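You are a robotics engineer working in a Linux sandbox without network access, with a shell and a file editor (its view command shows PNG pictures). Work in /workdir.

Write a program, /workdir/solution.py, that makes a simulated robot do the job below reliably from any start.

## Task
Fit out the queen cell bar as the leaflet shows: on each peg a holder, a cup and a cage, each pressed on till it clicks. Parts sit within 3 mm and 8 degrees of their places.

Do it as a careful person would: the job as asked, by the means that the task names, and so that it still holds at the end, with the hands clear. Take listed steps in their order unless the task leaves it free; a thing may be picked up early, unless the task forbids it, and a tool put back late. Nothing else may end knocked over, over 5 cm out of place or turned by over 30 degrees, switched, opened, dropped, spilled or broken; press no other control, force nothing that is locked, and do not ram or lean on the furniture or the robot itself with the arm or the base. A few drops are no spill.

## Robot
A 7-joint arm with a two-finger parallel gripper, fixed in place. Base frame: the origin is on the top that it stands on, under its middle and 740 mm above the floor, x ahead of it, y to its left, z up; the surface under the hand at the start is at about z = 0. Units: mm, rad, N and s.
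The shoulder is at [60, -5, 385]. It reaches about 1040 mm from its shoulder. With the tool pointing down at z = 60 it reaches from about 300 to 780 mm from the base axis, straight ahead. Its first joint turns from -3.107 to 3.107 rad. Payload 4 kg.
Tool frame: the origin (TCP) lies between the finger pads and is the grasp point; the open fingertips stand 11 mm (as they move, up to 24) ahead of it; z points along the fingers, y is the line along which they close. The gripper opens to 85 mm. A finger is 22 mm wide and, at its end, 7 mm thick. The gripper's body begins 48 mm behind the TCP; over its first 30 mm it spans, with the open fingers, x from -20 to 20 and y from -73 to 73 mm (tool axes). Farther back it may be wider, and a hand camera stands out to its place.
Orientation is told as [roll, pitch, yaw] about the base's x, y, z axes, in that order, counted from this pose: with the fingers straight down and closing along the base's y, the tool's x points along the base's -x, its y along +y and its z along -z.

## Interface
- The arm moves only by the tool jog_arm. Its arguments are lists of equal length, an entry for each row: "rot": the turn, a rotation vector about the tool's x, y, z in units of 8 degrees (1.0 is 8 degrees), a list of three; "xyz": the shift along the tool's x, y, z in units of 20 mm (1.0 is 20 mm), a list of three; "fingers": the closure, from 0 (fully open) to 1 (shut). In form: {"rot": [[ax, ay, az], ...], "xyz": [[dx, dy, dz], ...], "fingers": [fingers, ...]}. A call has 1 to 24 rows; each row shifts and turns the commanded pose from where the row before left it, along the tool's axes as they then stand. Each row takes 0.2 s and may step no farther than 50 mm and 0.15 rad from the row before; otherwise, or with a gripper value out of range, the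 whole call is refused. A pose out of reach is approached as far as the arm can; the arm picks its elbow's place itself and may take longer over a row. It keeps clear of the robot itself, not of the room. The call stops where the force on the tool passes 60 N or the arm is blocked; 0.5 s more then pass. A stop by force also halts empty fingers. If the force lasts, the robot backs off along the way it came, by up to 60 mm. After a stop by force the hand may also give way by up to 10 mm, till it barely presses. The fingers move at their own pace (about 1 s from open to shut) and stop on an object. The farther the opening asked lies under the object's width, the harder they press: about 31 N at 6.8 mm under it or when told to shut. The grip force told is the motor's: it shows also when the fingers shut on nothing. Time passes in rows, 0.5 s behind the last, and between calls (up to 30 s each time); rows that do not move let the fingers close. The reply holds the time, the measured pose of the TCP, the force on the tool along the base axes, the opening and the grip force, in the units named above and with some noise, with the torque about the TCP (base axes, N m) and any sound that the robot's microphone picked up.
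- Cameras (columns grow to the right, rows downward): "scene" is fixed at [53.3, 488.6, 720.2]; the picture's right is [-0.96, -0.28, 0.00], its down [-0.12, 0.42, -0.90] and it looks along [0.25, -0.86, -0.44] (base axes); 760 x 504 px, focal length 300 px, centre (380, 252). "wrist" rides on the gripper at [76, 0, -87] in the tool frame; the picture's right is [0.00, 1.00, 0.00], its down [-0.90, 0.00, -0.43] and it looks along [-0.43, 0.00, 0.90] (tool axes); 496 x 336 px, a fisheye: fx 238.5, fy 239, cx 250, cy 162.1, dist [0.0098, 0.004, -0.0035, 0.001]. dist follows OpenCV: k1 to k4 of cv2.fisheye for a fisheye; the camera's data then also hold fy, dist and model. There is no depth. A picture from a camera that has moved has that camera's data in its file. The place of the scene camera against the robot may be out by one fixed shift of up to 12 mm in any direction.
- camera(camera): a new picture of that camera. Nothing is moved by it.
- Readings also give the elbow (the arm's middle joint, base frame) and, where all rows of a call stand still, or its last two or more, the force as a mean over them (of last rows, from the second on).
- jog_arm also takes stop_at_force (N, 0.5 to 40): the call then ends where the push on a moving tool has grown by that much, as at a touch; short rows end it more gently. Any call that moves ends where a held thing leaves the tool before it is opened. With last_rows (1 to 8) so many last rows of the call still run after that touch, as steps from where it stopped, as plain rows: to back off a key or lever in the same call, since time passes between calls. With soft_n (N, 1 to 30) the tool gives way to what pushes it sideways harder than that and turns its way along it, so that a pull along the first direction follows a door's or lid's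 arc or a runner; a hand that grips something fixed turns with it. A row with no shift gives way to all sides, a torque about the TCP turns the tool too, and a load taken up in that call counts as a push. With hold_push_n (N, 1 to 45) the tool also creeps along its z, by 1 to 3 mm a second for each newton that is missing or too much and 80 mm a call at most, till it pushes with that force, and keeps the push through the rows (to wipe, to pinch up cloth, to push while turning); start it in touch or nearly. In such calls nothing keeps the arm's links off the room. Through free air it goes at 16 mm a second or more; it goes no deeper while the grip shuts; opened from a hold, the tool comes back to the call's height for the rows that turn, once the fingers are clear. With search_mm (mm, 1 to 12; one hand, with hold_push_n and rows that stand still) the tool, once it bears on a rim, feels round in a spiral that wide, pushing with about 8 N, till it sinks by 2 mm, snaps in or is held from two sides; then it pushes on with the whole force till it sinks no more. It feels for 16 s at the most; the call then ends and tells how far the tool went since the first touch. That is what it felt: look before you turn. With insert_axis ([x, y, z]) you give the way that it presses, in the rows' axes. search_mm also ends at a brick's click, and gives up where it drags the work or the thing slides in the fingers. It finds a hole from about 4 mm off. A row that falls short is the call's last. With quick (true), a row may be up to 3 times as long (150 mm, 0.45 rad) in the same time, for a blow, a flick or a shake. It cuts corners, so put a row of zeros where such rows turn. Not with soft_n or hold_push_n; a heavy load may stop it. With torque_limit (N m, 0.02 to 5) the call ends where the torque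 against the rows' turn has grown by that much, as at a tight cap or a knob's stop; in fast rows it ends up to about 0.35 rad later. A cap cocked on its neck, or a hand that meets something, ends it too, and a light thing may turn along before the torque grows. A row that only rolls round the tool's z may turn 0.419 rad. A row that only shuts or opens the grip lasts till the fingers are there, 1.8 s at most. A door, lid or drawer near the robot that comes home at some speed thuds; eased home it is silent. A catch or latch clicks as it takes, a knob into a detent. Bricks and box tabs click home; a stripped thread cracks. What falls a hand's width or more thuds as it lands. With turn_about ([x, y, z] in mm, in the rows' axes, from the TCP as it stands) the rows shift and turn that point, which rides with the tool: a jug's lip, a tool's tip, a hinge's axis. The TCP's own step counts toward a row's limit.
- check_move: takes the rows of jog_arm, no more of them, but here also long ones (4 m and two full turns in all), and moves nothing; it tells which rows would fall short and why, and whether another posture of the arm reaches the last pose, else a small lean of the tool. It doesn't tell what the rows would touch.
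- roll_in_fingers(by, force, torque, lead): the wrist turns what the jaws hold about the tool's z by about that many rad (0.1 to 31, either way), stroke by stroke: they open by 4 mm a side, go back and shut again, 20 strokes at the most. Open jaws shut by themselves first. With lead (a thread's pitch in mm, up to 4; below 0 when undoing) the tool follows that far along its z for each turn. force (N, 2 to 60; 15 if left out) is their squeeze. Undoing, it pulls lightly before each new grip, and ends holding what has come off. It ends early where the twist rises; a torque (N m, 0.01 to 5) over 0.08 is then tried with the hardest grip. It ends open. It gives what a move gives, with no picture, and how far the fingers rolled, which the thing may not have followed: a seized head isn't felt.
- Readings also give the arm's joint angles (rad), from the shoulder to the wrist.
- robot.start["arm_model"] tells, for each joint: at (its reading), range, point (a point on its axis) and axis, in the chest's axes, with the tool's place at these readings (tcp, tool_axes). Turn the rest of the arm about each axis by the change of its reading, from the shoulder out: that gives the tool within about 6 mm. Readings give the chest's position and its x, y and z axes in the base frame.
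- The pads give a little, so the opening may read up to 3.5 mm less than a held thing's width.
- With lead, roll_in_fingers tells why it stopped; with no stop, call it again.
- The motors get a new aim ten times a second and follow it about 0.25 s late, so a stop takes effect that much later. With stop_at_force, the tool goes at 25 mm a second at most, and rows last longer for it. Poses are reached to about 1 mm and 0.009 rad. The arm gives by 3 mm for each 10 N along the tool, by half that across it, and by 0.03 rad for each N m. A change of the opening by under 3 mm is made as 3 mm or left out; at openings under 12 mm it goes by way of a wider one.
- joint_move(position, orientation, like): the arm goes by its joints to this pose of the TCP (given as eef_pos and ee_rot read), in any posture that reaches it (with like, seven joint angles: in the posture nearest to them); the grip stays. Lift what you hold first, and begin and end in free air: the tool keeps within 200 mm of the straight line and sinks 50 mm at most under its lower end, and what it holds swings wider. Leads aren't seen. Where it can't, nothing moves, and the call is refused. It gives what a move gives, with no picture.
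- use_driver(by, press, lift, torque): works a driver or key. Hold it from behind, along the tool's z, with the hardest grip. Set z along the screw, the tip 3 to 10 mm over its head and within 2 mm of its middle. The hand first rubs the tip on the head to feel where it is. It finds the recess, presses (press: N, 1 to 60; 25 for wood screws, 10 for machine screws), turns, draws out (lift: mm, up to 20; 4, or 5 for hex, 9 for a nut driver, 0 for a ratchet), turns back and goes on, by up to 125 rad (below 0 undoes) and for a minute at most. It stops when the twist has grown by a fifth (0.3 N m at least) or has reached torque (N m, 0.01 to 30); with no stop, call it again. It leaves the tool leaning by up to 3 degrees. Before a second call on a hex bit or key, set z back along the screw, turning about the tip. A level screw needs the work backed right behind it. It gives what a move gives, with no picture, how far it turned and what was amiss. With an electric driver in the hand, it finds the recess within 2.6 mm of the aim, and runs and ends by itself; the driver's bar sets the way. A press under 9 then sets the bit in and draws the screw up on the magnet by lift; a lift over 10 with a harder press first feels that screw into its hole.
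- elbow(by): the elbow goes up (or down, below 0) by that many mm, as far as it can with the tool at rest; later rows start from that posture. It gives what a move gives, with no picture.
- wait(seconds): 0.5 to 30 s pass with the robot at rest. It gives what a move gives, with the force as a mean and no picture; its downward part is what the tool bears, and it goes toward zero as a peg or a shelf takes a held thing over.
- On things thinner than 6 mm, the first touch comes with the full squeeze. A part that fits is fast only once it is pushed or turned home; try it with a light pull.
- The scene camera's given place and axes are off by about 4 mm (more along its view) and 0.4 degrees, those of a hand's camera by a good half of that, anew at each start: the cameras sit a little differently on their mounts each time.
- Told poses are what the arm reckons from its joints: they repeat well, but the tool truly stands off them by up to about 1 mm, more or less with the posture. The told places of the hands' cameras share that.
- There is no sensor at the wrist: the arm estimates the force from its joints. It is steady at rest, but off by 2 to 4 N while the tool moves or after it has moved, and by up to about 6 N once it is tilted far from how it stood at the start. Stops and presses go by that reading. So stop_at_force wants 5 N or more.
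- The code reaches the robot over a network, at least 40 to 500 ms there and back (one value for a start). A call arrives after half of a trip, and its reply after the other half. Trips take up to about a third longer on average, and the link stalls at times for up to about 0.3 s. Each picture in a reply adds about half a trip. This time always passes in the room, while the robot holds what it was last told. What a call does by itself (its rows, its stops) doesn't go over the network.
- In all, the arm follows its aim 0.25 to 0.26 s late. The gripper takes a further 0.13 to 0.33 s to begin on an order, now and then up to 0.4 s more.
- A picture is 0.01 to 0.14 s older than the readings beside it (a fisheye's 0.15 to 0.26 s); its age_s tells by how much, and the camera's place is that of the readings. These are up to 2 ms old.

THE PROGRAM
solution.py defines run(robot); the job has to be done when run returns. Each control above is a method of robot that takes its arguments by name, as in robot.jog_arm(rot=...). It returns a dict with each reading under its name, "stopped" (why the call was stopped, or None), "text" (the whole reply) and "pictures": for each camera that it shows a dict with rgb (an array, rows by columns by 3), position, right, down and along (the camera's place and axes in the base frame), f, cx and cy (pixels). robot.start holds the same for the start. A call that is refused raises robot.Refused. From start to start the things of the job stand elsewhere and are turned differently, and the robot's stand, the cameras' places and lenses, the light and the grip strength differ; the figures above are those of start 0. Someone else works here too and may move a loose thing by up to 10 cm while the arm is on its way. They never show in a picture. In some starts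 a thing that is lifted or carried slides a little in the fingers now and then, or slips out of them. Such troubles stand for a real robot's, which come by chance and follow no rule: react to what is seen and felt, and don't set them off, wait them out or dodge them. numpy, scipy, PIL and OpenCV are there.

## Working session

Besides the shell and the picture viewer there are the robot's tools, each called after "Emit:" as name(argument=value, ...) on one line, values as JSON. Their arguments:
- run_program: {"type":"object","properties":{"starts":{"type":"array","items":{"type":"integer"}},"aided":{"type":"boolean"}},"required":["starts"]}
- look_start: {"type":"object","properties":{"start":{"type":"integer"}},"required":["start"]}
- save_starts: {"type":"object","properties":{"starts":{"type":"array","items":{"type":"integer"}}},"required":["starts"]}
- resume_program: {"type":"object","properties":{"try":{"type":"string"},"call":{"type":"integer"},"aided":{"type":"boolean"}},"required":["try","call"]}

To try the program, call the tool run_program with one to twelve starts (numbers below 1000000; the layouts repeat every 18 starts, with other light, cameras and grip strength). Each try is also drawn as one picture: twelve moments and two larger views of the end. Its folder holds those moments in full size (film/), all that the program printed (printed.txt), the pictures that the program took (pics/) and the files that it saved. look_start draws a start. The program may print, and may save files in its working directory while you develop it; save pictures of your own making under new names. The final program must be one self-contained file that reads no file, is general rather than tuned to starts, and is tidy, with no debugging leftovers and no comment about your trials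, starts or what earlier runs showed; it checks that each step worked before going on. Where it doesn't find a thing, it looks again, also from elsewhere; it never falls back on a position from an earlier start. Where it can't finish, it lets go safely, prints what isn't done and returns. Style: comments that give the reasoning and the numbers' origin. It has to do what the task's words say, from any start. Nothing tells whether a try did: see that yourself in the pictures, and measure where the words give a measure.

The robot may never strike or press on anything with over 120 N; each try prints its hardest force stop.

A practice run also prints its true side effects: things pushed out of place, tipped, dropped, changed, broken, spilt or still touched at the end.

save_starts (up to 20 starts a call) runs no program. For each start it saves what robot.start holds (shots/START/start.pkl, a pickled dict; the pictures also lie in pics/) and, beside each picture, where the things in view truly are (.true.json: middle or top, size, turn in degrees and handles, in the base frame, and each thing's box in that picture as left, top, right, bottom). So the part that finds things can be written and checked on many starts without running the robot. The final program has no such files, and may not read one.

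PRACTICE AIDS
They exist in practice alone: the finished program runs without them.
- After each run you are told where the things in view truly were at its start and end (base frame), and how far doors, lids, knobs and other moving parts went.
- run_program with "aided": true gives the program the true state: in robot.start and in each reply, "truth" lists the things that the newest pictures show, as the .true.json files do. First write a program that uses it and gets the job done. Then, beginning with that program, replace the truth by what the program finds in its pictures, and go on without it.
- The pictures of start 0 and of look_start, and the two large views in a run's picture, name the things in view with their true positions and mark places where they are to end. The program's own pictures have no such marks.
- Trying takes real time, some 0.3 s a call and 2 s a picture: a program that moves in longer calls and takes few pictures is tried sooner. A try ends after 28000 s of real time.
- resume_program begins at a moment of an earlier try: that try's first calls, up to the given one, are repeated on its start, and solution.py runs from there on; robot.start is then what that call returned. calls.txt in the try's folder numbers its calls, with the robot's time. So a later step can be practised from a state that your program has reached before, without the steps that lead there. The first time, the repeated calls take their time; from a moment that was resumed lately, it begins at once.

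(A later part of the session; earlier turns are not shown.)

```bash
cd /workdir && cat src/a_head.py src/b_view.py src/c_bar.py src/d_parts.py
```

```text
"""Fit out the queen cell bar: four holders, then four cups, then four cages, as the leaflet numbers them.

The scene camera finds the bar roughly. The hand camera then measures the bar and its own mounting error
on the nail heads beside the pegs, and maps the table. Each part is looked at again just before it is
taken, lowered on to its place under a force guard, pressed till it snaps and looked at once more.
A part that can be taken only with a leaning hand (far off, close to the robot, or fallen over) is first
stood on a free spot and then taken from straight above.

Lengths are in mm, angles in rad and forces in N, all in the base frame unless a name says otherwise.
"""
from dataclasses import dataclass, replace
from itertools import islice

import cv2
import numpy as np
from scipy import ndimage
from scipy.optimize import least_squares
from scipy.spatial.transform import Rotation

UP = np.array([0.0, 0.0, 1.0])

# The bar, measured in rectified pictures: a white lath with four brown plates, clamped on a board.
PITCH = 54.0
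PEG_OFFSETS = PITCH * np.array([-1.5, -0.5, 0.5, 1.5])
BOARD_Z, PLATE_Z = 10.0, 36.0
NAILS = np.array([[s + 10.0 * k, 9.0 * k] for s in PEG_OFFSETS for k in (-1, 1)])
# Its outline as boxes: middle along the bar, half length, half width, height.
BOARD, LATH, CLAMPS = (0, 145, 35, BOARD_Z), (0, 124, 13, PLATE_Z), ((-120, 12, 21, 40), (120, 12, 21, 40))

# Parts are sought within this radius of the bar, but less far across it: there the table ends, once at a wall.
WORK_RADIUS, WORK_ACROSS = 465.0, 300.0

# The leaflet is an A3 sheet that leans back on a stand.
LEAFLET_LENGTH, LEAFLET_LEAN = 420.0, np.radians(27)

# The arm, from its arm_model, and the plate that it stands on (ranges of x, y and z), from pictures.
SHOULDER = np.array([60.0, 0.0, 385.0])
UPPER_ARM, FOREARM, WRIST_TO_TCP = 420.8, 314.4, 309.5
ROBOT_PLATE = ((50, 130), (-115, 245), (80, 100))
PAD_WIDTH = 22.0
STIFFNESS = np.array([4.0, 4.0, 2.0])       # N for each mm that the tool is sent into something, as measured


@dataclass(frozen=True)
class Kind:
    """A kind of part: a stack of cylinders, measured in close pictures. Heights count from its foot."""
    name: str
    sections: tuple     # (from, to, radius) of each cylinder
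    grip_z: float       # where the fingertips go
    grip_width: float   # what the opening reads when it is held there
    seat_z: float       # the foot's height over the plate when it is home
    stroke: float       # how far it goes from the rim of its seat till it is home
    lying_slope: float  # the slope of its axis when it lies on its side

    @property
    def height(self):
        return self.sections[-1][1]

    @property
    def radius(self):
        return max(r for _, _, r in self.sections)


HOLDER = Kind("holder", ((0, 4, 12.6), (4, 20, 9.5)), 6.0, 19.1, 0.0, 8.0, -0.21)
CUP = Kind("cup", ((0, 7, 4.6), (7, 17, 6.0)), 10.0, 12.2, 13.0, 7.0, 0.0)
CAGE = Kind("cage", ((0, 16, 12.8), (16, 72, 12.0)), 45.0, 23.8, 4.0, 16.0, 0.0)
KINDS = (HOLDER, CUP, CAGE)


def unit(v):
    return v / (np.linalg.norm(v, axis=-1, keepdims=True) + 1e-12)


def heading(angle):
    """The level unit vector at this angle from the base's x."""
    return np.stack([np.cos(angle), np.sin(angle), np.zeros_like(angle)], axis=-1)


def turn(rotvec):
    return Rotation.from_rotvec(rotvec).as_matrix()


def grid(xs, ys, zs):
    """All the points with these coordinates; the corners of a box if there are two of each."""
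    return np.stack(np.meshgrid(xs, ys, zs), axis=-1).reshape(-1, 3).astype(float)


def nearest_turn(angle, near):
    """The angle, changed by whole turns so as to lie nearest to another."""
    return near + (angle - near + np.pi) % (2 * np.pi) - np.pi


@dataclass(eq=False)
class Part:
    """A part somewhere: its middle, its axis from foot to top, and whether that axis is known for sure."""
    kind: Kind
    middle: np.ndarray
    axis: np.ndarray
    sure: bool = False

    @property
    def lying(self):
        """Whether it lies or leans."""
        return abs(self.axis[2]) < 0.99

    @property
    def ready(self):
        """Whether it stands upright on the table."""
        return self.axis[2] > 0.99 and self.at(0)[2] < 3

    def at(self, height):
        """The point on the axis at this height over the foot."""
        return self.middle + (height - self.kind.height / 2) * self.axis

    def gap_to(self, other):
        """The level distance between two parts, each taken as wide as its widest rim."""
        cores = [np.linspace(p.at(min(p.kind.radius, p.kind.height / 2)),
                             p.at(max(p.kind.height - p.kind.radius, p.kind.height / 2)), 5)[:, :2]
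                 for p in (self, other)]
        return np.linalg.norm(cores[0][:, None] - cores[1], axis=-1).min() - self.kind.radius - other.kind.radius

    def rims(self, count=24):
        """Rings of points along each cylinder, one array for each."""
        u = unit(np.cross(self.axis, (0.6, 0.48, 0.64)))
        v = np.cross(self.axis, u)
        t = np.linspace(0, 2 * np.pi, count, endpoint=False)[:, None]
        circle = np.cos(t) * u + np.sin(t) * v
        return [np.vstack([self.at(h) + r * circle for h in np.linspace(low, high, 2 + (high - low) // 10)])
                for low, high, r in self.kind.sections]


@dataclass
class Frame:
    """A frame on the table: the bar's (at its middle) or the leaflet's (at the middle of its foot)."""
    x: float
    y: float
    yaw: float

    def point(self, along, across=0.0, z=0.0):
        c, s = np.cos(self.yaw), np.sin(self.yaw)
        along, across, z = np.broadcast_arrays(along, across, z)
        return np.stack([self.x + c * along - s * across, self.y + s * along + c * across, z], axis=-1)

    def local(self, points):
        """Along, across and height of points given in the base frame."""
        c, s = np.cos(self.yaw), np.sin(self.yaw)
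        dx, dy = points[..., 0] - self.x, points[..., 1] - self.y
        return c * dx + s * dy, c * dy - s * dx, points[..., 2]


# ---------------------------------------------------------------------------------------------- pictures

class View:
    """A picture and its camera. `mount` corrects the told pose: a shift and a turn in the camera's axes."""

    def __init__(self, picture, mount=np.zeros(6)):
        self.told_position = np.asarray(picture["position"], float)
        u, _, vt = np.linalg.svd(np.array([picture[k] for k in ("right", "down", "along")], float).T)
        self.told_axes = u @ vt
        self.set_mount(mount)
        self.focal = np.array([picture["f"], picture.get("fy", picture["f"])], float)
        self.centre = np.array([picture["cx"], picture["cy"]], float)
        self.rgb = np.asarray(picture["rgb"], np.float32) + 1
        self.rgb /= self.grey()

    def grey(self):
        return self.rgb.mean() / 2

    def set_mount(self, mount):
        self.position = self.told_position + self.told_axes @ mount[:3]
        self.axes = self.told_axes @ turn(mount[3:])

    def project(self, points):
        v = (points - self.position) @ self.axes
        return v[..., :2] / np.maximum(v[..., 2:], 1.0) * self.focal + self.centre

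    def seen_at(self, image, points):
        """The values of an image of this view at points in space; 0 outside the picture."""
        return sample(image, self.project(points))


class HandView(View):
    """A picture of the fisheye on the hand. `tool` is the TCP's position and axes in the camera's told frame."""

    def __init__(self, picture, mount, tool, opening):
        super().__init__(picture, mount)
        self.distortion = [*picture["dist"][::-1], 1.0]
        self.tool_position = self.told_position + self.told_axes @ tool[0]
        self.tool_axes = self.told_axes @ tool[1]
        self.opening = opening
        red, green, blue = cv2.split(np.log(cv2.GaussianBlur(self.rgb, (0, 0), 0.7)))
        self.warmth, self.yellowness = red - green, green - blue
        overexposed = np.asarray(picture["rgb"])[..., 0] > 245      # there the red is more than it reads
        self.warmth[overexposed] = np.maximum(self.warmth[overexposed], 0.05)
        self.lit = ~grown(cv2.blur(self.rgb[..., 1], (5, 5)) < 0.4, 3)     # all but the black corners
        # The teal table's warmth is about -0.3; that of everything on it is 0 or more.
        self.table = self.lit & (self.warmth < -0.12)

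    def grey(self):
        """The gripper's palm fills the bottom middle of every picture and serves as a grey card."""
        rows, columns = self.rgb.shape[:2]
        return self.rgb[rows - 12:, columns * 2 // 5:columns * 3 // 5].mean(axis=(0, 1))

    def from_tool(self, points):
        return self.tool_position + points @ self.tool_axes.T

    def stretch(self, theta):
        return np.polyval(self.distortion, theta * theta)

    def project(self, points):
        v = (points - self.position) @ self.axes
        r = np.hypot(v[..., 0], v[..., 1]) + 1e-9
        theta = np.arctan2(r, v[..., 2])
        return v[..., :2] * (theta * self.stretch(theta) / r)[..., None] * self.focal + self.centre

    def on_level(self, pixels, z):
        """Where the rays through these pixels reach the height z."""
        m = (np.asarray(pixels, float) - self.centre) / self.focal
        r = np.linalg.norm(m, axis=-1, keepdims=True) + 1e-9
        theta = r / self.stretch(r / self.stretch(r))
        rays = np.concatenate([m / r * np.sin(theta), np.cos(theta)], axis=-1) @ self.axes.T
        return self.position + rays * (z - self.position[2]) / np.minimum(rays[..., 2:], -1e-3)

    def paint(self, bodies):
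        """The mask of some convex bodies, each given by points on it."""
        return filled_hulls(map(self.project, bodies), self.lit.shape) > 0


def filled_hulls(point_sets, shape):
    mask = np.zeros(shape, np.float32)
    for pixels in point_sets:
        cv2.fillConvexPoly(mask, cv2.convexHull(np.round(pixels * 16).astype(np.int32)), 1, shift=4)
    return mask


def sample(image, pixels):
    """An image's values at any array of pixels. OpenCV wants them in rows of limited length."""
    count = pixels.size // 2
    rows = np.zeros((count // 1024 + 1, 1024, 2), np.float32)
    rows.reshape(-1, 2)[:count] = pixels.reshape(-1, 2)
    values = cv2.remap(np.asarray(image, np.float32), rows, None, cv2.INTER_LINEAR)
    return values.reshape(-1, *image.shape[2:])[:count].reshape(pixels.shape[:-1] + image.shape[2:])


def grown(mask, pixels):
    kernel = cv2.getStructuringElement(cv2.MORPH_ELLIPSE, (2 * pixels + 1,) * 2)
    return cv2.dilate(mask.astype(np.uint8), kernel) > 0


def closed(mask):
    """The mask with its small holes filled."""
    return ~grown(~grown(mask, 2), 2)


def peak_offset(before, at, after):
    """Where a parabola through three evenly spaced values peaks, in steps from the middle one."""
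    return np.clip(0.5 * (before - after) / np.minimum(before + after - 2 * at, -1e-9), -0.5, 0.5)


# ----------------------------------------------------------------------------------------------- the bar

def find_bar(view, around, reach, yaws, step):
    """Search for the lath's pattern of brown and white within `reach` of a frame; None if it isn't there."""
    best_score, best = 6.0, None        # the pattern has 8 edges, worth 1 each; other things score up to 5
    plate, gap = round(20 / step), round(PITCH / 2 / step)
    ticks = step * np.arange(-round((reach + 130) / step), round((reach + 130) / step) + 1)
    along, across = np.meshgrid(ticks, ticks[np.abs(ticks) < reach + 15])
    for yaw in yaws:
        frame = Frame(around.x, around.y, around.yaw + yaw)
        rgb = view.seen_at(view.rgb, frame.point(along, across, PLATE_Z - 1)) + 0.05
        red, green, blue = cv2.split(np.log(cv2.blur(rgb, (plate, round(24 / step)))))
        warmth, light = red - green, (green + blue) / 2
        edges = sum(np.tanh((np.roll(light, k, 1) - light) / 0.4) * (np.abs(np.roll(warmth, k, 1) - 0.04) < 0.18)
                    for k in (-gap, gap)) * np.clip(warmth / 0.06, 0, 1)
        score = sum(np.roll(edges, round(s / step), 1) for s in PEG_OFFSETS) * (np.abs(along) < reach)
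        at = np.unravel_index(score.argmax(), score.shape)
        if score[at] > best_score:
            best_score, best = score[at], Frame(*frame.point(along[at], across[at])[:2], frame.yaw)
    return best


def find_nails(view, bar):
    """The nail heads that a close view shows, as (number, pixel). `bar` may be off by 7 mm and 2 degrees."""
    step = 0.25
    along, across = np.meshgrid(np.arange(-104, 104, step), np.arange(-24, 24, step))
    light = np.log(view.seen_at(view.rgb.mean(axis=2), bar.point(along, across, PLATE_Z)) + 0.05)
    # A nail head, 2 mm wide, is brighter than its surroundings in every direction: the weaker of the two
    # curvatures tells it from the plates' edges. It also lies on a dark plate.
    xx, yy, xy = (ndimage.gaussian_filter(light, 0.8 / step, order=o) for o in ((0, 2), (2, 0), (1, 1)))
    spot = np.maximum(-(xx + yy) / 2 - np.hypot((xx - yy) / 2, xy), 0) / step ** 2

    def cells(points):
        return tuple(np.round((points[..., k] - ticks[0, 0]) / step).astype(int)
                     for k, ticks in ((1, across), (0, along)))

    # First the eight together, so that a glint can't pass for one of them.
    slack = np.sqrt(ndimage.maximum_filter(spot, 5))
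    shifts = np.mgrid[-8:8.1:0.5, -8:8.1:0.5].reshape(2, -1).T
    patterns = np.array([NAILS @ turn(yaw * UP)[:2, :2].T * scale + shifts[:, None]
                         for yaw in np.radians(np.arange(-2.4, 2.5, 0.3))
                         for scale in (0.98, 0.99, 1.0, 1.01, 1.02)]).reshape(-1, len(NAILS), 2)
    pattern = patterns[slack[cells(patterns)].sum(axis=1).argmax()]
    nails = []
    for number, (row, column) in enumerate(zip(*cells(pattern))):
        patch = spot[row - 6:row + 7, column - 6:column + 7]
        i, j = np.unravel_index(patch.argmax(), patch.shape)
        if 0 < i < 12 and 0 < j < 12 and patch[i, j] > 0.012:
            s = along[0, column - 6 + j] + step * peak_offset(*patch[i, j - 1:j + 2])
            t = across[row - 6 + i, 0] + step * peak_offset(*patch[i - 1:i + 2, j])
            nails.append((number, view.project(bar.point(s, t, PLATE_Z))))
    return nails


def calibrate(views, bar):
    """Fit the bar's frame and the hand camera's mounting error to the nails, seen with the hand turned
    different ways. Returns both, or None if fewer than three views agree."""
    sightings = [(view, find_nails(view, bar)) for view in views]
    sightings = [(view, NAILS[[n for n, _ in nails]], np.array([pixel for _, pixel in nails]))
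                 for view, nails in sightings if nails]
    spread = np.array([2.5] * 3 + [0.004] * 3)      # how far the hand camera is said to be off

    def misses(x):
        for view, nails, pixels in sightings:
            view.set_mount(x[:6] * spread)
            yield view.project(Frame(*x[6:]).point(*nails.T, PLATE_Z)) - pixels

    fit = least_squares(lambda x: np.concatenate([x[:6], *(m.ravel() / 0.4 for m in misses(x))]),
                        [0] * 6 + [bar.x, bar.y, bar.yaw], loss="soft_l1", x_scale=[1] * 8 + [0.01])
    if sum(np.sum(np.linalg.norm(m, axis=1) < 1.2) >= 3 for m in misses(fit.x)) < 3:
        return None
    return Frame(*fit.x[6:]), fit.x[:6] * spread


# --------------------------------------------------------------------------------------------- the parts

def odd_on_board(view, bar, clear):
    """Between the clamps the board has one hue all along, in light and in shade. Where not, something is on it."""
    mask = clear & view.paint(bar_bodies(bar, (0, 100, *BOARD[2:]))) & ~view.paint(bar_bodies(bar, LATH))
    strips = np.round(bar.local(view.on_level(np.argwhere(mask)[:, ::-1], BOARD_Z))[1])
    hue = (view.warmth + view.yellowness)[mask]
    for strip in np.unique(strips):
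        hue[strips == strip] -= np.median(hue[strips == strip])
    mask[mask] = np.abs(hue) > 0.06
    return mask


class Scan:
    """What a view tells about parts. `likeness` holds an image for each kind: 1 where its colour shows, -1 where
    the table shows, and about 0 on the hand, the bar, the `known` parts and all else that may hide one."""

    def __init__(self, view, bar, known):
        self.view = view
        warmth, yellowness = view.warmth, view.yellowness
        clear = view.lit & ~grown(view.paint([rim for part in known for rim in part.rims()]), 3)
        # Warmth and yellowness as measured: cages 0.2 and 0.4 to 0.7, holders 0.06 and 0.17, cups 0.3 and 0.27.
        yellow = closed(clear & (yellowness > 0.3) & (warmth > 0.02) & (warmth < 0.75 * yellowness))
        clear &= yellow | ~grown(view.paint(finger_bodies(view) + bar_bodies(bar, *CLAMPS)), 1)
        dull = clear & ~view.table & ~grown(yellow, 2)
        bar_mask = view.paint(bar_bodies(bar, BOARD, LATH))
        on_bar, off_bar = dull & bar_mask, dull & ~grown(bar_mask, 1)
        # A small holder's yellowness is thinned by the table round it; the leaflet's paper has up to 0.1.
        large = grown(cv2.erode(np.uint8(~view.table), np.ones((41, 41))), 30)
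        cream = off_bar & (warmth < 0.14) & (yellowness > np.where(large, 0.125, 0.06))
        brown = off_bar & (warmth > 0.12) & (warmth > 0.7 * yellowness)
        # On the bar the colours lie closer together, so they count from the board's: a holder is 0.2 less red
        # (the lath 0.1), and a cup is 0.17 richer or more.
        if on_bar.any():
            redder, richer = (v - np.percentile(v[on_bar], 75) for v in (warmth - yellowness, warmth + yellowness))
            cream |= on_bar & (redder < -0.155) & (warmth > -0.02)
            brown |= on_bar & ((richer > 0.1) | odd_on_board(view, bar, on_bar)) & ~grown(cream, 2)
        self.stuff = closed(off_bar | yellow)
        self.masks = {HOLDER: closed(cream), CUP: closed(brown), CAGE: yellow}
        cover = self.cover()
        self.likeness = {}
        for kind, mask in self.masks.items():
            match = np.where(bar_mask & ~mask, -0.1, grown(mask, 2))
            self.likeness[kind] = np.float32(clear * (cover * match + cover - 1))

    def cover(self):
        """The share of each pixel that is not table. Red beyond the table's ratio to green is nil on the table
        in light and in shade, and blur mixes it evenly, so that edges are found to a fraction of a pixel."""
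        view = self.view
        red, green, _ = cv2.split(cv2.GaussianBlur(view.rgb, (0, 0), 0.6))
        excess = red - green * np.exp(np.median(view.warmth[view.table]) if view.table.any() else 0)
        share = np.clip(excess / np.maximum(ndimage.maximum_filter(excess, 5), 0.2), 0, 1)
        return np.where(grown(view.table, 2), share * grown(~view.table, 2), 1)

    def blobs(self, kind):
        """The middles of the patches that have about a kind's colour and size, and bare ground round them."""
        _, labels, stats, middles = cv2.connectedComponentsWithStats(self.masks[kind].astype(np.uint8))
        distance = np.linalg.norm(self.view.on_level(middles, kind.height / 2) - self.view.position, axis=1)
        size = stats[:, cv2.CC_STAT_AREA] * (distance / self.view.focal[0]) ** 2 / (2 * kind.radius * kind.height)
        patches = ((i, grown(labels == i, 3)) for i in np.flatnonzero((size > 0.25) & (size < 2.5)))
        return middles[[i for i, patch in patches if np.median(self.likeness[kind][grown(patch, 2) & ~patch]) < 0]]

    def overlap(self, part, shifts):
        """For each shift of a part: the pixels of its colour that its silhouette covers, less the bare ones."""
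        view, zoom = self.view, 3
        rims = [view.project(rim) for rim in part.rims()]
        corner, size = np.vstack(rims).min(axis=0), np.ptp(np.vstack(rims), axis=0)
        stencil = filled_hulls([zoom * (rim - corner) for rim in rims], (zoom * size[::-1] + 2).astype(int))
        moves = zoom * (view.project(part.middle + shifts) - view.project(part.middle))
        margin = int(np.abs(moves).max()) + 1
        window = cv2.warpAffine(self.likeness[part.kind], np.column_stack([zoom * np.eye(2), margin - zoom * corner]),
                                np.add(stencil.shape[::-1], 2 * margin))
        return sample(cv2.matchTemplate(window, stencil, cv2.TM_CCORR), moves + margin) / zoom ** 2

    def covers(self, point):
        return self.view.seen_at(self.view.lit, point) > 0.5

    def shows(self, part):
        """About 1 if the part is seen whole, with bare ground round it; 0 if it is hidden; -1 if it is not there."""
        if not self.covers(part.middle):
            return 0.0
        inside = self.view.paint(part.rims())
        likeness = self.likeness[part.kind]
        filled, bare = np.mean(likeness[inside] > 0), np.mean(likeness[inside] < -0.7)
        framed = np.mean(likeness[grown(inside, 3) & ~grown(inside, 1)] < 0)
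        return filled ** 2 * framed - bare


def ground(bar, points):
    """The height of the table or the bar at these points."""
    along, across, _ = bar.local(points)
    return np.max([height * ((np.abs(along - middle) < length - 1.5) & (np.abs(across) < width - 1.5))
                   for middle, length, width, height in (BOARD, LATH, *CLAMPS)], axis=0)


def resting_shifts(bar, part, shifts):
    """Level shifts of a part, each with the rise that lets it rest, less those that hang it from an edge."""
    points = np.vstack(part.rims(12)) + shifts[:, None]
    rise = np.max(ground(bar, points) - points[..., 2], axis=1)
    hanging = points[..., 2].min() + rise - ground(bar, part.middle + shifts)
    return (shifts + rise[:, None] * UP)[hanging <= max(hanging.min(), 3)]


def best_fit(scans, guesses, reach, step, bar=None):
    """Of these guesses at a part, each shifted by up to `reach`, the one that fits best. They keep their height
    unless the bar is given."""
    ticks = step * np.arange(-round(reach / step), round(reach / step) + 1)
    level = grid(ticks, ticks, 0)
    scans = [scan for scan in scans if scan.covers(guesses[0].middle)]
    fits = []
    for guess in guesses:
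        shifts = resting_shifts(bar, guess, level) if bar else level
        # A slight pull toward no shift decides where the pictures don't.
        scores = sum(scan.overlap(guess, shifts) for scan in scans) - 0.02 * np.sum(shifts[:, :2] ** 2, axis=1)
        fits.append((scores.max(), replace(guess, middle=guess.middle + shifts[scores.argmax()])))
    return max(fits, key=lambda fit: fit[0])[1]


def collar_contrast(view, cage):
    """How much brighter a cage is 12 mm from its foot than at 4 and 20 mm. The open end has a plain collar,
    16 mm long, so that this is positive there. At the closed end the darker mesh begins after 7 mm."""
    facing = unit(np.cross(np.cross(cage.axis, view.position - cage.middle), cage.axis))
    t = np.linspace(-0.6, 0.6, 9)[:, None, None]
    arc = CAGE.radius * (np.cos(t) * facing + np.sin(t) * np.cross(cage.axis, facing))
    end, band, mesh = (view.seen_at(view.rgb[..., 0], cage.at(np.linspace([h - 2], [h + 2], 5)) + arc).mean()
                       for h in (4, 12, 20))
    return np.clip((2 * band - end - mesh) / (band + 0.1), -0.2, 0.2)


def resting_part(scans, bar, kind, spot, aslant=False):
    """The part of a kind that rests near a spot: upright, upside down, lying or, if that is allowed for, `aslant`."""
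    levels = heading(np.radians(np.arange(0, 360, 20)))
    axes = [UP, -UP, *levels + kind.lying_slope * UP] + aslant * [*levels[::2] + UP, *levels[::2] - UP]
    part = best_fit(scans, [Part(kind, spot, unit(axis)) for axis in axes], 9 + kind.height / 6, 1, bar)
    if part.lying:
        axes = [turn(yaw * UP) @ part.axis for yaw in np.linspace(-0.32, 0.32, 17)]
        part = best_fit(scans, [replace(part, axis=axis) for axis in axes], 3, 0.5, bar)
        if aslant:
            axes = [unit(part.axis + slope * UP) for slope in np.linspace(-0.5, 0.5, 15)]
            part = best_fit(scans, [replace(part, axis=axis) for axis in axes], 3, 0.5, bar)
    flipped = replace(part, axis=-part.axis)
    if kind is CAGE:        # its silhouette is much the same both ways round
        return max(part, flipped, key=lambda cage: sum(collar_contrast(scan.view, cage) for scan in scans))
    return part


def evidence(scans, part):
    """About the number of clear views that show a part."""
    return sum(scan.shows(part) for scan in scans)


def find_parts(scans, bar):
    """All the loose parts that these scans agree on, the surest first."""
    found = []
    for kind in KINDS:
        # Each blob gives a ray. Its part is on that ray, at the height of one that stands or of one that lies.
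        blobs = [scan.blobs(kind) for scan in scans]
        spots = np.vstack([scan.view.on_level(pixels, z) for scan, pixels in zip(scans, blobs)
                           for z in (kind.height / 2, kind.radius, kind.radius + BOARD_Z, kind.radius + PLATE_Z)])
        along, across, _ = bar.local(spots)
        spots = spots[(np.hypot(along, across) < WORK_RADIUS) & (np.abs(across) < WORK_ACROSS)]
        votes = sum(scan.view.seen_at(cv2.GaussianBlur(scan.likeness[kind], (0, 0), kind.radius / 6), spots)
                    for scan in scans)
        tried = []
        for spot in spots[np.argsort(-votes)[:np.sum(votes > 1)]]:
            if all(np.linalg.norm(spot - other) > kind.radius + 2 for other in tried):
                part = resting_part(scans, bar, kind, spot)
                tried += [spot, part.middle]
                # Patches of the bar that pass for a part from some side add up to less than one clear view.
                if evidence(scans, part) > 0.9:
                    found.append(part)
    # Seen from one side only, a part that stands looks like one that lies behind it. Standing is the likelier.
    parts = []
    for part in sorted(found, key=lambda part: -evidence(scans, part) * (1.4 if part.ready else 1)):
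        if all(part.gap_to(other) > -6 for other in parts):
            parts.append(part)
    return parts


def has_slid(held, before, after):
    """Whether a part sits otherwise in the fingers than when they shut. It can slide only along the picture's
    columns, so that is where its fine pattern, which the light changes least, is sought again."""
    rows, columns = np.nonzero(~grown(~before.paint(map(before.from_tool, held.rims())), 2))
    old, new = (cv2.GaussianBlur(np.log(view.rgb), (0, 0), 0.8) - cv2.GaussianBlur(np.log(view.rgb), (0, 0), 2.5)
                for view in (before, after))
    shifts = np.arange(-14, 15)         # a pixel is 0.6 mm at the fingertips
    match = np.array([np.corrcoef(old[rows, columns].ravel(), np.roll(new, shift, 0)[rows, columns].ravel())[0, 1]
                      for shift in shifts])
    # A match under 0.25 tells nothing: a cage may have hidden the part when it was taken.
    return match.max() > max(match[np.abs(shifts) <= 1].max() + 0.03, 0.25)
```

```bash
cd /workdir && cat src/e_room.py src/f_hand.py src/g_grasp.py src/h_arm.py
```

```text
# --------------------------------------------------------------------------------------------- the table

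class TableMap:
    """The table from above: where it is bare, and points on all that stands there besides the parts."""
    CELL = 4.0

    def __init__(self, scans, bar, parts):
        self.corner = np.array([-100.0, -700.0])
        rows, columns = np.mgrid[:350, :300]
        self.cells = np.dstack([columns, rows, 0 * rows]) * self.CELL + (*self.corner, 0)
        bodies = [rim for part in parts for rim in part.rims()]
        bare = other = paper = 0
        for scan in scans:
            view = scan.view
            stuff = scan.stuff & ~grown(view.paint(bodies), 5)
            white = stuff & (view.rgb[..., 0] > 2) & (view.warmth < 0.12) & (view.yellowness < 0.12)
            seen = view.seen_at(np.dstack([view.table, stuff, white]), self.cells) > 0.5
            bare, other, paper = bare + seen[..., 0], other + seen[..., 1], paper + seen[..., 2]
        self.bare = bare > 0
        self.leaflet = self.find_leaflet(~self.bare & (paper > 0), bar)
        # What is neither table nor known is taken to be as high as the candy tin. Its rim is enough.
        clutter = ndimage.binary_opening(~self.bare & (other > 0), np.ones((3, 3))) & grown(self.bare, 2)
        clutter = self.cells[clutter]
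        self.obstacles = [grid(*(np.arange(low, high + 1, 10) for low, high in ROBOT_PLATE))]
        if self.leaflet:
            along, across, _ = self.leaflet.local(clutter)
            clutter = clutter[(np.abs(along) > LEAFLET_LENGTH / 2 + 12) | (across > 12)]
            along, up, _ = grid(np.linspace(-0.5, 0.5, 43) * LEAFLET_LENGTH, np.arange(0, 301, 10), 0).T
            self.obstacles.append(self.leaflet.point(along, -up * np.sin(LEAFLET_LEAN), up * np.cos(LEAFLET_LEAN)))
        self.obstacles += [clutter + z * UP for z in (20, 40, 60)]
        for middle, length, width, height in (BOARD, LATH, *CLAMPS):
            box = grid(middle + np.linspace(-length, length, length // 3), np.linspace(-width, width, width // 3),
                       np.arange(height, 5, -16))
            self.obstacles.append(bar.point(*box.T))
        self.obstacles = np.vstack(self.obstacles)

    def find_leaflet(self, paper, bar):
        """The leaflet's foot: an edge of its length with paper behind it, and table before and beside it."""
        along, across = np.meshgrid(*[np.arange(-640, 640, self.CELL)] * 2)
        length = round(LEAFLET_LENGTH / self.CELL)
        best_score, best = 2.2, None        # three cues, worth 1 each
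        for yaw in np.radians(np.arange(0, 360, 2)):
            frame = Frame(bar.x, bar.y, yaw)
            cells = (frame.point(along, across)[..., :2] - self.corner) / self.CELL
            bare, white = cv2.split(sample(np.dstack([self.bare, paper]), cells))
            ends = sum(np.roll(cv2.blur(bare, (5, 3)), k * (length // 2 + 3), 1) for k in (-1, 1)) / 2
            score = np.roll(cv2.blur(bare, (length, 3)), -2, 0) + np.roll(cv2.blur(white, (length, 3)) + ends, 2, 0)
            at = np.unravel_index(score.argmax(), score.shape)
            if score[at] > best_score:
                best_score, best = score[at], Frame(*frame.point(along[at], across[at])[:2], yaw)
        return best

    def block(self, spot):
        self.bare &= np.linalg.norm((self.cells - spot)[..., :2], axis=-1) > 60

    def free_spots(self, bar, parts):
        """Spots with bare table round them, the roomiest and nearest first. They keep to the bar's surroundings
        and to this side of the leaflet, since a wall stands behind the table."""
        room = ndimage.distance_transform_edt(self.bare) * self.CELL
        for part in parts:
            room = np.minimum(room, np.linalg.norm((self.cells - part.middle)[..., :2], axis=-1) - part.kind.height / 2)
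        spots, room = self.cells[::6, ::6].reshape(-1, 3), room[::6, ::6].ravel()
        distance = np.linalg.norm(spots - bar.point(0), axis=1)
        fit = (room > 35) & (distance < 330) & (self.leaflet.local(spots)[1] > 60 if self.leaflet else distance < 220)
        return spots[fit][np.argsort((0.15 * distance - np.minimum(room, 70))[fit])]


# ---------------------------------------------------------------------------------------------- the hand

def fingertip(opening):
    """How far the fingertips stand ahead of the TCP; they swing forward as they shut."""
    return float(np.interp(opening, (26, 43, 65, 85), (24, 22.5, 18, 11)))


def hand_boxes(opening):
    """The hand as boxes in the tool frame: x from, x to, |y| from, |y| to, front z. All are open at the back."""
    half, tip = opening / 2, fingertip(opening)
    return np.array([(-11, 11, half, half + 8, tip),            # pads
                     (-11, 11, half, half + 15, tip - 22),      # fingers
                     (-20, 20, half, half + 33, tip - 38),      # their links
                     (-20, 20, 0, 73, -48),                     # knuckles
                     (-47, 47, 0, 47, -70),                     # body and wrist
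                     (47, 113, 0, 30, -70),                     # camera
                     (-66, -47, 0, 26, -78),                    # cable socket
                     (47, 88, 0, 50, -140)])                    # the wrist's housing


def finger_bodies(view):
    """What the hand camera sees of the hand, as convex bodies in the base frame."""
    return [view.from_tool(grid((x0, x1), (side * y0, side * y1), (front, max(front - 45, -80))))
            for x0, x1, y0, y1, front in hand_boxes(view.opening)[:4] for side in (-1, 1)]


def bar_bodies(bar, *boxes):
    """Boxes of the bar as convex bodies, short enough to keep straight edges in a fisheye picture."""
    bodies = []
    for middle, length, width, height in boxes:
        cuts = np.linspace(middle - length, middle + length, 2 + length // 15)
        bodies += [bar.point(*grid(ends, (-width, width), (0, height)).T) for ends in zip(cuts, cuts[1:])]
    return bodies


@dataclass(frozen=True, eq=False)
class Pose:
    """A pose of the TCP. `yaw` is where the camera's side of the hand faces; `lean` swings the fingers that way."""
    position: np.ndarray
    yaw: float
    lean: float = 0.0

    @property
    def axes(self):
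        return turn(self.yaw * UP) @ turn((0, -self.lean, 0)) @ np.diag([1, -1, -1])

    def shifted(self, shift):
        return Pose(self.position + shift, self.yaw, self.lean)

    def at_height(self, z):
        return self.shifted((z - self.position[2]) * UP)

    def line_to(self, goal, step):
        """Even steps to the goal, none longer than `step` or turning by more than a row may."""
        shift, yaw, lean = goal.position - self.position, goal.yaw - self.yaw, goal.lean - self.lean
        count = int(max(np.linalg.norm(shift) / step, np.hypot(yaw, lean) / 0.14)) + 1
        return [Pose(self.position + f * shift, self.yaw + f * yaw, self.lean + f * lean)
                for f in np.arange(1, count + 1) / count]


def azimuth(point):
    return float(np.arctan2(point[1] - SHOULDER[1], point[0] - SHOULDER[0]))


def reachable(pose):
    """Whether the elbow and the wrist take this pose well short of their limits."""
    fingers = pose.axes[:, 2]
    wrist = pose.position - WRIST_TO_TCP * fingers
    span = np.linalg.norm(wrist - SHOULDER)
    if not 265 < span < 712:
        return False
    slope = np.arcsin((wrist[2] - SHOULDER[2]) / span) - np.arccos(
        (span ** 2 + FOREARM ** 2 - UPPER_ARM ** 2) / (2 * span * FOREARM))
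    forearm = np.cos(slope) * heading(azimuth(wrist)) + np.sin(slope) * UP
    bend = np.arccos(min(fingers @ forearm, 1))
    # Rather than roll its forearm far for a sideways lean, the arm swings its elbow out, where it may meet a wall.
    return bend < 1.9 and abs(fingers @ heading(azimuth(wrist) + np.pi / 2)) < 0.03 + 0.5 * np.sin(bend)


def within_reach(pose):
    """The pose, shifted toward or away from the robot as far as is needed to reach it."""
    shifts = sorted(range(-300, 301, 10), key=abs)
    return next(filter(reachable, (pose.shifted(s * heading(azimuth(pose.position))) for s in shifts)), pose)


def route(start, goal, z):
    """The corners of a way at this height or over it. The hand turns and crosses the table upright, and leans
    only at the ends: leaning and turning at once would swing the elbow out."""
    ends = [pose.at_height(max(z, pose.position[2])) for pose in (start, goal)]
    return [ends[0], *(within_reach(replace(end, lean=0)) for end in ends if abs(end.lean) > 0.05), ends[1]]


def poses_along(corners, step):
    return [corners[0], *(pose for a, b in zip(corners, corners[1:]) for pose in a.line_to(b, step))]


def clearance(pose, boxes, obstacles):
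    """How far the hand's boxes stay from these points; 0 where one is inside."""
    x, y, z = ((obstacles - pose.position) @ pose.axes).T[:, :, None]
    x0, x1, _, y1, front = boxes.T
    outside = np.maximum([np.maximum(x0 - x, x - x1), np.abs(y) - y1, z - front], 0)
    return float(np.sqrt(np.sum(outside ** 2, axis=0).min(initial=1e4)))


def hang(pose, boxes):
    """How far the lowest corner of these boxes hangs under the TCP."""
    x0, x1, _, _, front = boxes.T
    return float(np.max(front * np.cos(pose.lean) - np.array([x0, x1]) * np.sin(pose.lean)))


@dataclass
class Grasp:
    """A way to take a part. `tip` is the change of lean that turns it toward upright before it is put down.
    `aside` and `higher` shift the pads, along their width and up, away from something that it rests against."""
    part: Part
    yaw: float
    lean: float
    tip: float = 0.0
    aside: float = 0.0
    higher: float = 0.0

    @property
    def direct(self):
        """Whether the part can go straight to the bar in this grip."""
        return self.part.ready and self.lean == 0 and abs(self.aside) < PAD_WIDTH / 4

    @property
    def endwise(self):
        return abs(heading(self.yaw + np.pi / 2) @ self.part.axis) > 0.7

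    @property
    def width(self):
        return self.part.kind.height if self.endwise else self.part.kind.grip_width

    @property
    def opening(self):
        """6 mm of room on each side: thrice the error of a part's place."""
        return max(self.width, 2 * self.part.kind.radius) + 12

    @property
    def pose(self):
        part, kind = self.part, self.part.kind
        # A leaning pad's corner dips under the fingertip's middle. It has to clear the table, both now and
        # when the part is stood up, and a holder's flange too.
        dip = PAD_WIDTH / 2 * abs(np.sin(self.lean))
        upright_dip = PAD_WIDTH / 2 * np.sin(np.pi / 3) if part.lying else dip
        point = part.at(kind.height / 2 if self.endwise else
                        max(kind.grip_z, upright_dip + (5.5 if kind is HOLDER else 1.5)))
        if part.lying or part.axis[2] < 0:
            bottom = np.vstack(part.rims())[:, 2].min()
            wanted = point[2] - 5 if part.lying else bottom + kind.height - 27
            point[2] = max(wanted, (bottom if bottom > 4 else 0) + dip + 1.2)
        pose = Pose(point + self.aside * heading(self.yaw) + self.higher * UP, self.yaw, self.lean)
        return pose.shifted(-fingertip(self.width) * pose.axes[:, 2])


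def possible_grasps(part):
    """Grasps of a part, each with a cost for the handling that is left, for a weak hold and for the wrist's turn."""
    outward = azimuth(part.middle)
    leans = np.radians([0, 10, -10, 20, -20, 30, -30, 40, -40])
    # A fallen part is turned by a right angle at most, from a lean of -30 degrees to one of 60. At the one end
    # the camera, at the other the wrist, just stays clear of the table.
    tip = np.arccos(np.clip(part.axis[2], 0, 1))
    if part.lying:
        yaws = nearest_turn(np.arctan2(part.axis[1], part.axis[0]) + np.radians([0, 90, 180, 270]), outward)
        grasps = [Grasp(part, yaws[0], -tip / 3, tip)]
    else:
        yaws = outward + np.radians(np.arange(-150, 151, 10))
        grasps = [Grasp(part, yaw, -tip / 3, tip, aside=2.0) for yaw in yaws if part.axis[2] < 0]
    grasps += [Grasp(part, yaw, lean, higher=higher) for yaw in yaws for lean in leans for higher in (0.0, 2.5)]
    grasps += [Grasp(part, yaw, 0.0, aside=aside) for yaw in yaws for aside in (-8.0, -4.0, 4.0, 8.0)]
    for grasp in grasps:
        if abs(grasp.yaw - outward) < 2.7:      # the last joint turns by 3.1 each way from outward
            handling = 5 * (grasp.lean != 0) + 20 * (not part.ready and not grasp.tip) + 8 * grasp.endwise
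            weakness = abs(grasp.aside) + 3 * grasp.higher
            yield handling + weakness + 0.6 * (grasp.yaw - outward) ** 2 + 3 * abs(grasp.lean), grasp


def best_grasp(part, obstacles, failed=()):
    """The cheapest grasp within reach and its cost, which rises steeply as the hand comes near to things,
    and for each of the `failed` poses that it would repeat."""
    obstacles = obstacles[np.linalg.norm((obstacles - part.middle)[:, :2], axis=1) < 320]
    best_cost, best = np.inf, None
    for cost, grasp in sorted(possible_grasps(part), key=lambda g: g[0]):
        pose, boxes = grasp.pose, hand_boxes(grasp.opening)
        cost += 15 * sum(len(pose.line_to(other, step=5)) == 1 for other in failed)
        if cost < best_cost and reachable(pose) and reachable(pose.shifted(100 * UP)):
            room = clearance(pose, boxes, obstacles[obstacles[:, 2] > pose.position[2] - hang(pose, boxes)])
            cost += 40 / np.clip(room, 0.1, 15) - 40 / 15
            if room > 1 and cost < best_cost:
                best_cost, best = cost, grasp
    return best_cost, best


# ----------------------------------------------------------------------------------------------- the arm

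class Trouble(Exception):
    """A step did not work out."""


class Arm:
    """Moves by rows. `aim` is the pose that the rows so far have led to, `pose` the one that is measured."""
    HOME_AXES = np.diag([-1.0, 1.0, -1.0])      # the tool's axes where ee_rot reads 0

    def __init__(self, robot):
        self.robot = robot
        self.reading = robot.start
        self.opening = 85.0
        self.snaps = 0
        self.aim = Pose(np.zeros(3), 0.0)
        self.aim = self.pose

    @property
    def axes(self):
        return Rotation.from_euler("xyz", self.reading["ee_rot"]).as_matrix() @ self.HOME_AXES

    @property
    def pose(self):
        axes = self.axes
        yaw = np.arctan2(axes[0, 1], -axes[1, 1])
        return Pose(np.array(self.reading["eef_pos"], float), nearest_turn(yaw, self.aim.yaw),
                    np.arctan2(axes[2, 0], -axes[2, 2]))

    @property
    def height(self):
        return self.reading["eef_pos"][2]

    @property
    def gap(self):
        return self.reading["opening"]

    @property
    def force(self):
        return np.array(self.reading["wrist_force"])

    def note(self, reading):
        self.reading = reading
        # A part snaps as it goes home and pops if it is pulled out again.
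        heard = str(reading.get("heard"))
        self.snaps += heard.count("snap") - heard.count("pop")

    def try_move(self, *goals, step=40.0, rest=0, **options):
        """Go through these poses in straight lines, then stand still for `rest` rows. False if it is cut short."""
        poses = poses_along([self.aim, *goals], step)
        poses += poses[-1:] * rest
        for first in range(0, len(poses) - 1, 24):
            leg = poses[first:first + 25]
            rows = list(zip(leg, leg[1:]))
            self.note(self.robot.jog_arm(
                xyz=[((b.position - a.position) @ a.axes / 20).tolist() for a, b in rows],
                rot=[(Rotation.from_matrix(a.axes.T @ b.axes).as_rotvec(degrees=True) / 8).tolist() for a, b in rows],
                fingers=[1 - self.opening / 85] * len(rows), **options))
            self.aim, text = leg[-1], self.reading["text"]
            if self.reading["stopped"] or "out of reach" in text:
                # After a touch on the way down, the robot's own aim stays on that line; else it is where the tool is.
                self.aim = self.aim.at_height(self.height) if "row's line" in text else self.pose
                if "left the tool" in text:
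                    raise Trouble("a part has slipped from the fingers")
                return False
        return True

    def move(self, *goals, **options):
        if not self.try_move(*goals, **options):
            why = self.reading["stopped"] or "out of reach"
            self.note(self.robot.elbow(by=200))     # the arm may have lowered it in trying
            raise Trouble(f"a move was cut short ({why})")

    def lower(self, z, step=1.0):
        """Go straight down to this height or till the tool touches. 6 N is just over the force reading's drift."""
        self.try_move(self.aim.at_height(z), step=step, stop_at_force=6)

    def feel_in(self):
        """Circle on a rim till the tool sinks in. If that runs out of time, it leaves a load on, which is eased."""
        before = self.force
        if self.try_move(rest=2, hold_push_n=10, search_mm=3):
            self.aim = self.pose.shifted((before - self.force) / STIFFNESS)
            self.move(self.pose.shifted(-3 * UP / STIFFNESS))

    def swing_to(self, pose):
        """Go by the joints, into the posture with the elbow up and the wrist in the middle of its range."""
        like = [azimuth(pose.position), 0.4, 0.0, 1.5, 0.0, 1.2, 0.0]
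        orientation = Rotation.from_matrix(pose.axes @ self.HOME_AXES).as_euler("xyz")
        self.note(self.robot.joint_move(position=pose.position.tolist(), orientation=orientation.tolist(), like=like))
        self.aim = pose
        self.aim = self.pose

    def settle(self, tolerance=0.8):
        """Take out what the measured pose differs from the aim. The joints' play leaves 0.6 mm and 0.4 degrees."""
        for _ in range(4):
            shift = (self.aim.position - self.pose.position) @ self.aim.axes
            twist = Rotation.from_matrix(self.axes.T @ self.aim.axes).as_rotvec(degrees=True)
            if np.abs(shift).max() < tolerance and np.abs(twist).max() < 0.65 * tolerance:
                return
            self.note(self.robot.jog_arm(xyz=[(0.6 * shift / 20).tolist(), [0, 0, 0]],
                                         rot=[(0.6 * twist / 8).tolist(), [0, 0, 0]],
                                         fingers=[1 - self.opening / 85] * 2))

    def set_fingers(self, opening):
        self.opening = float(opening)
        self.try_move(rest=3)
```

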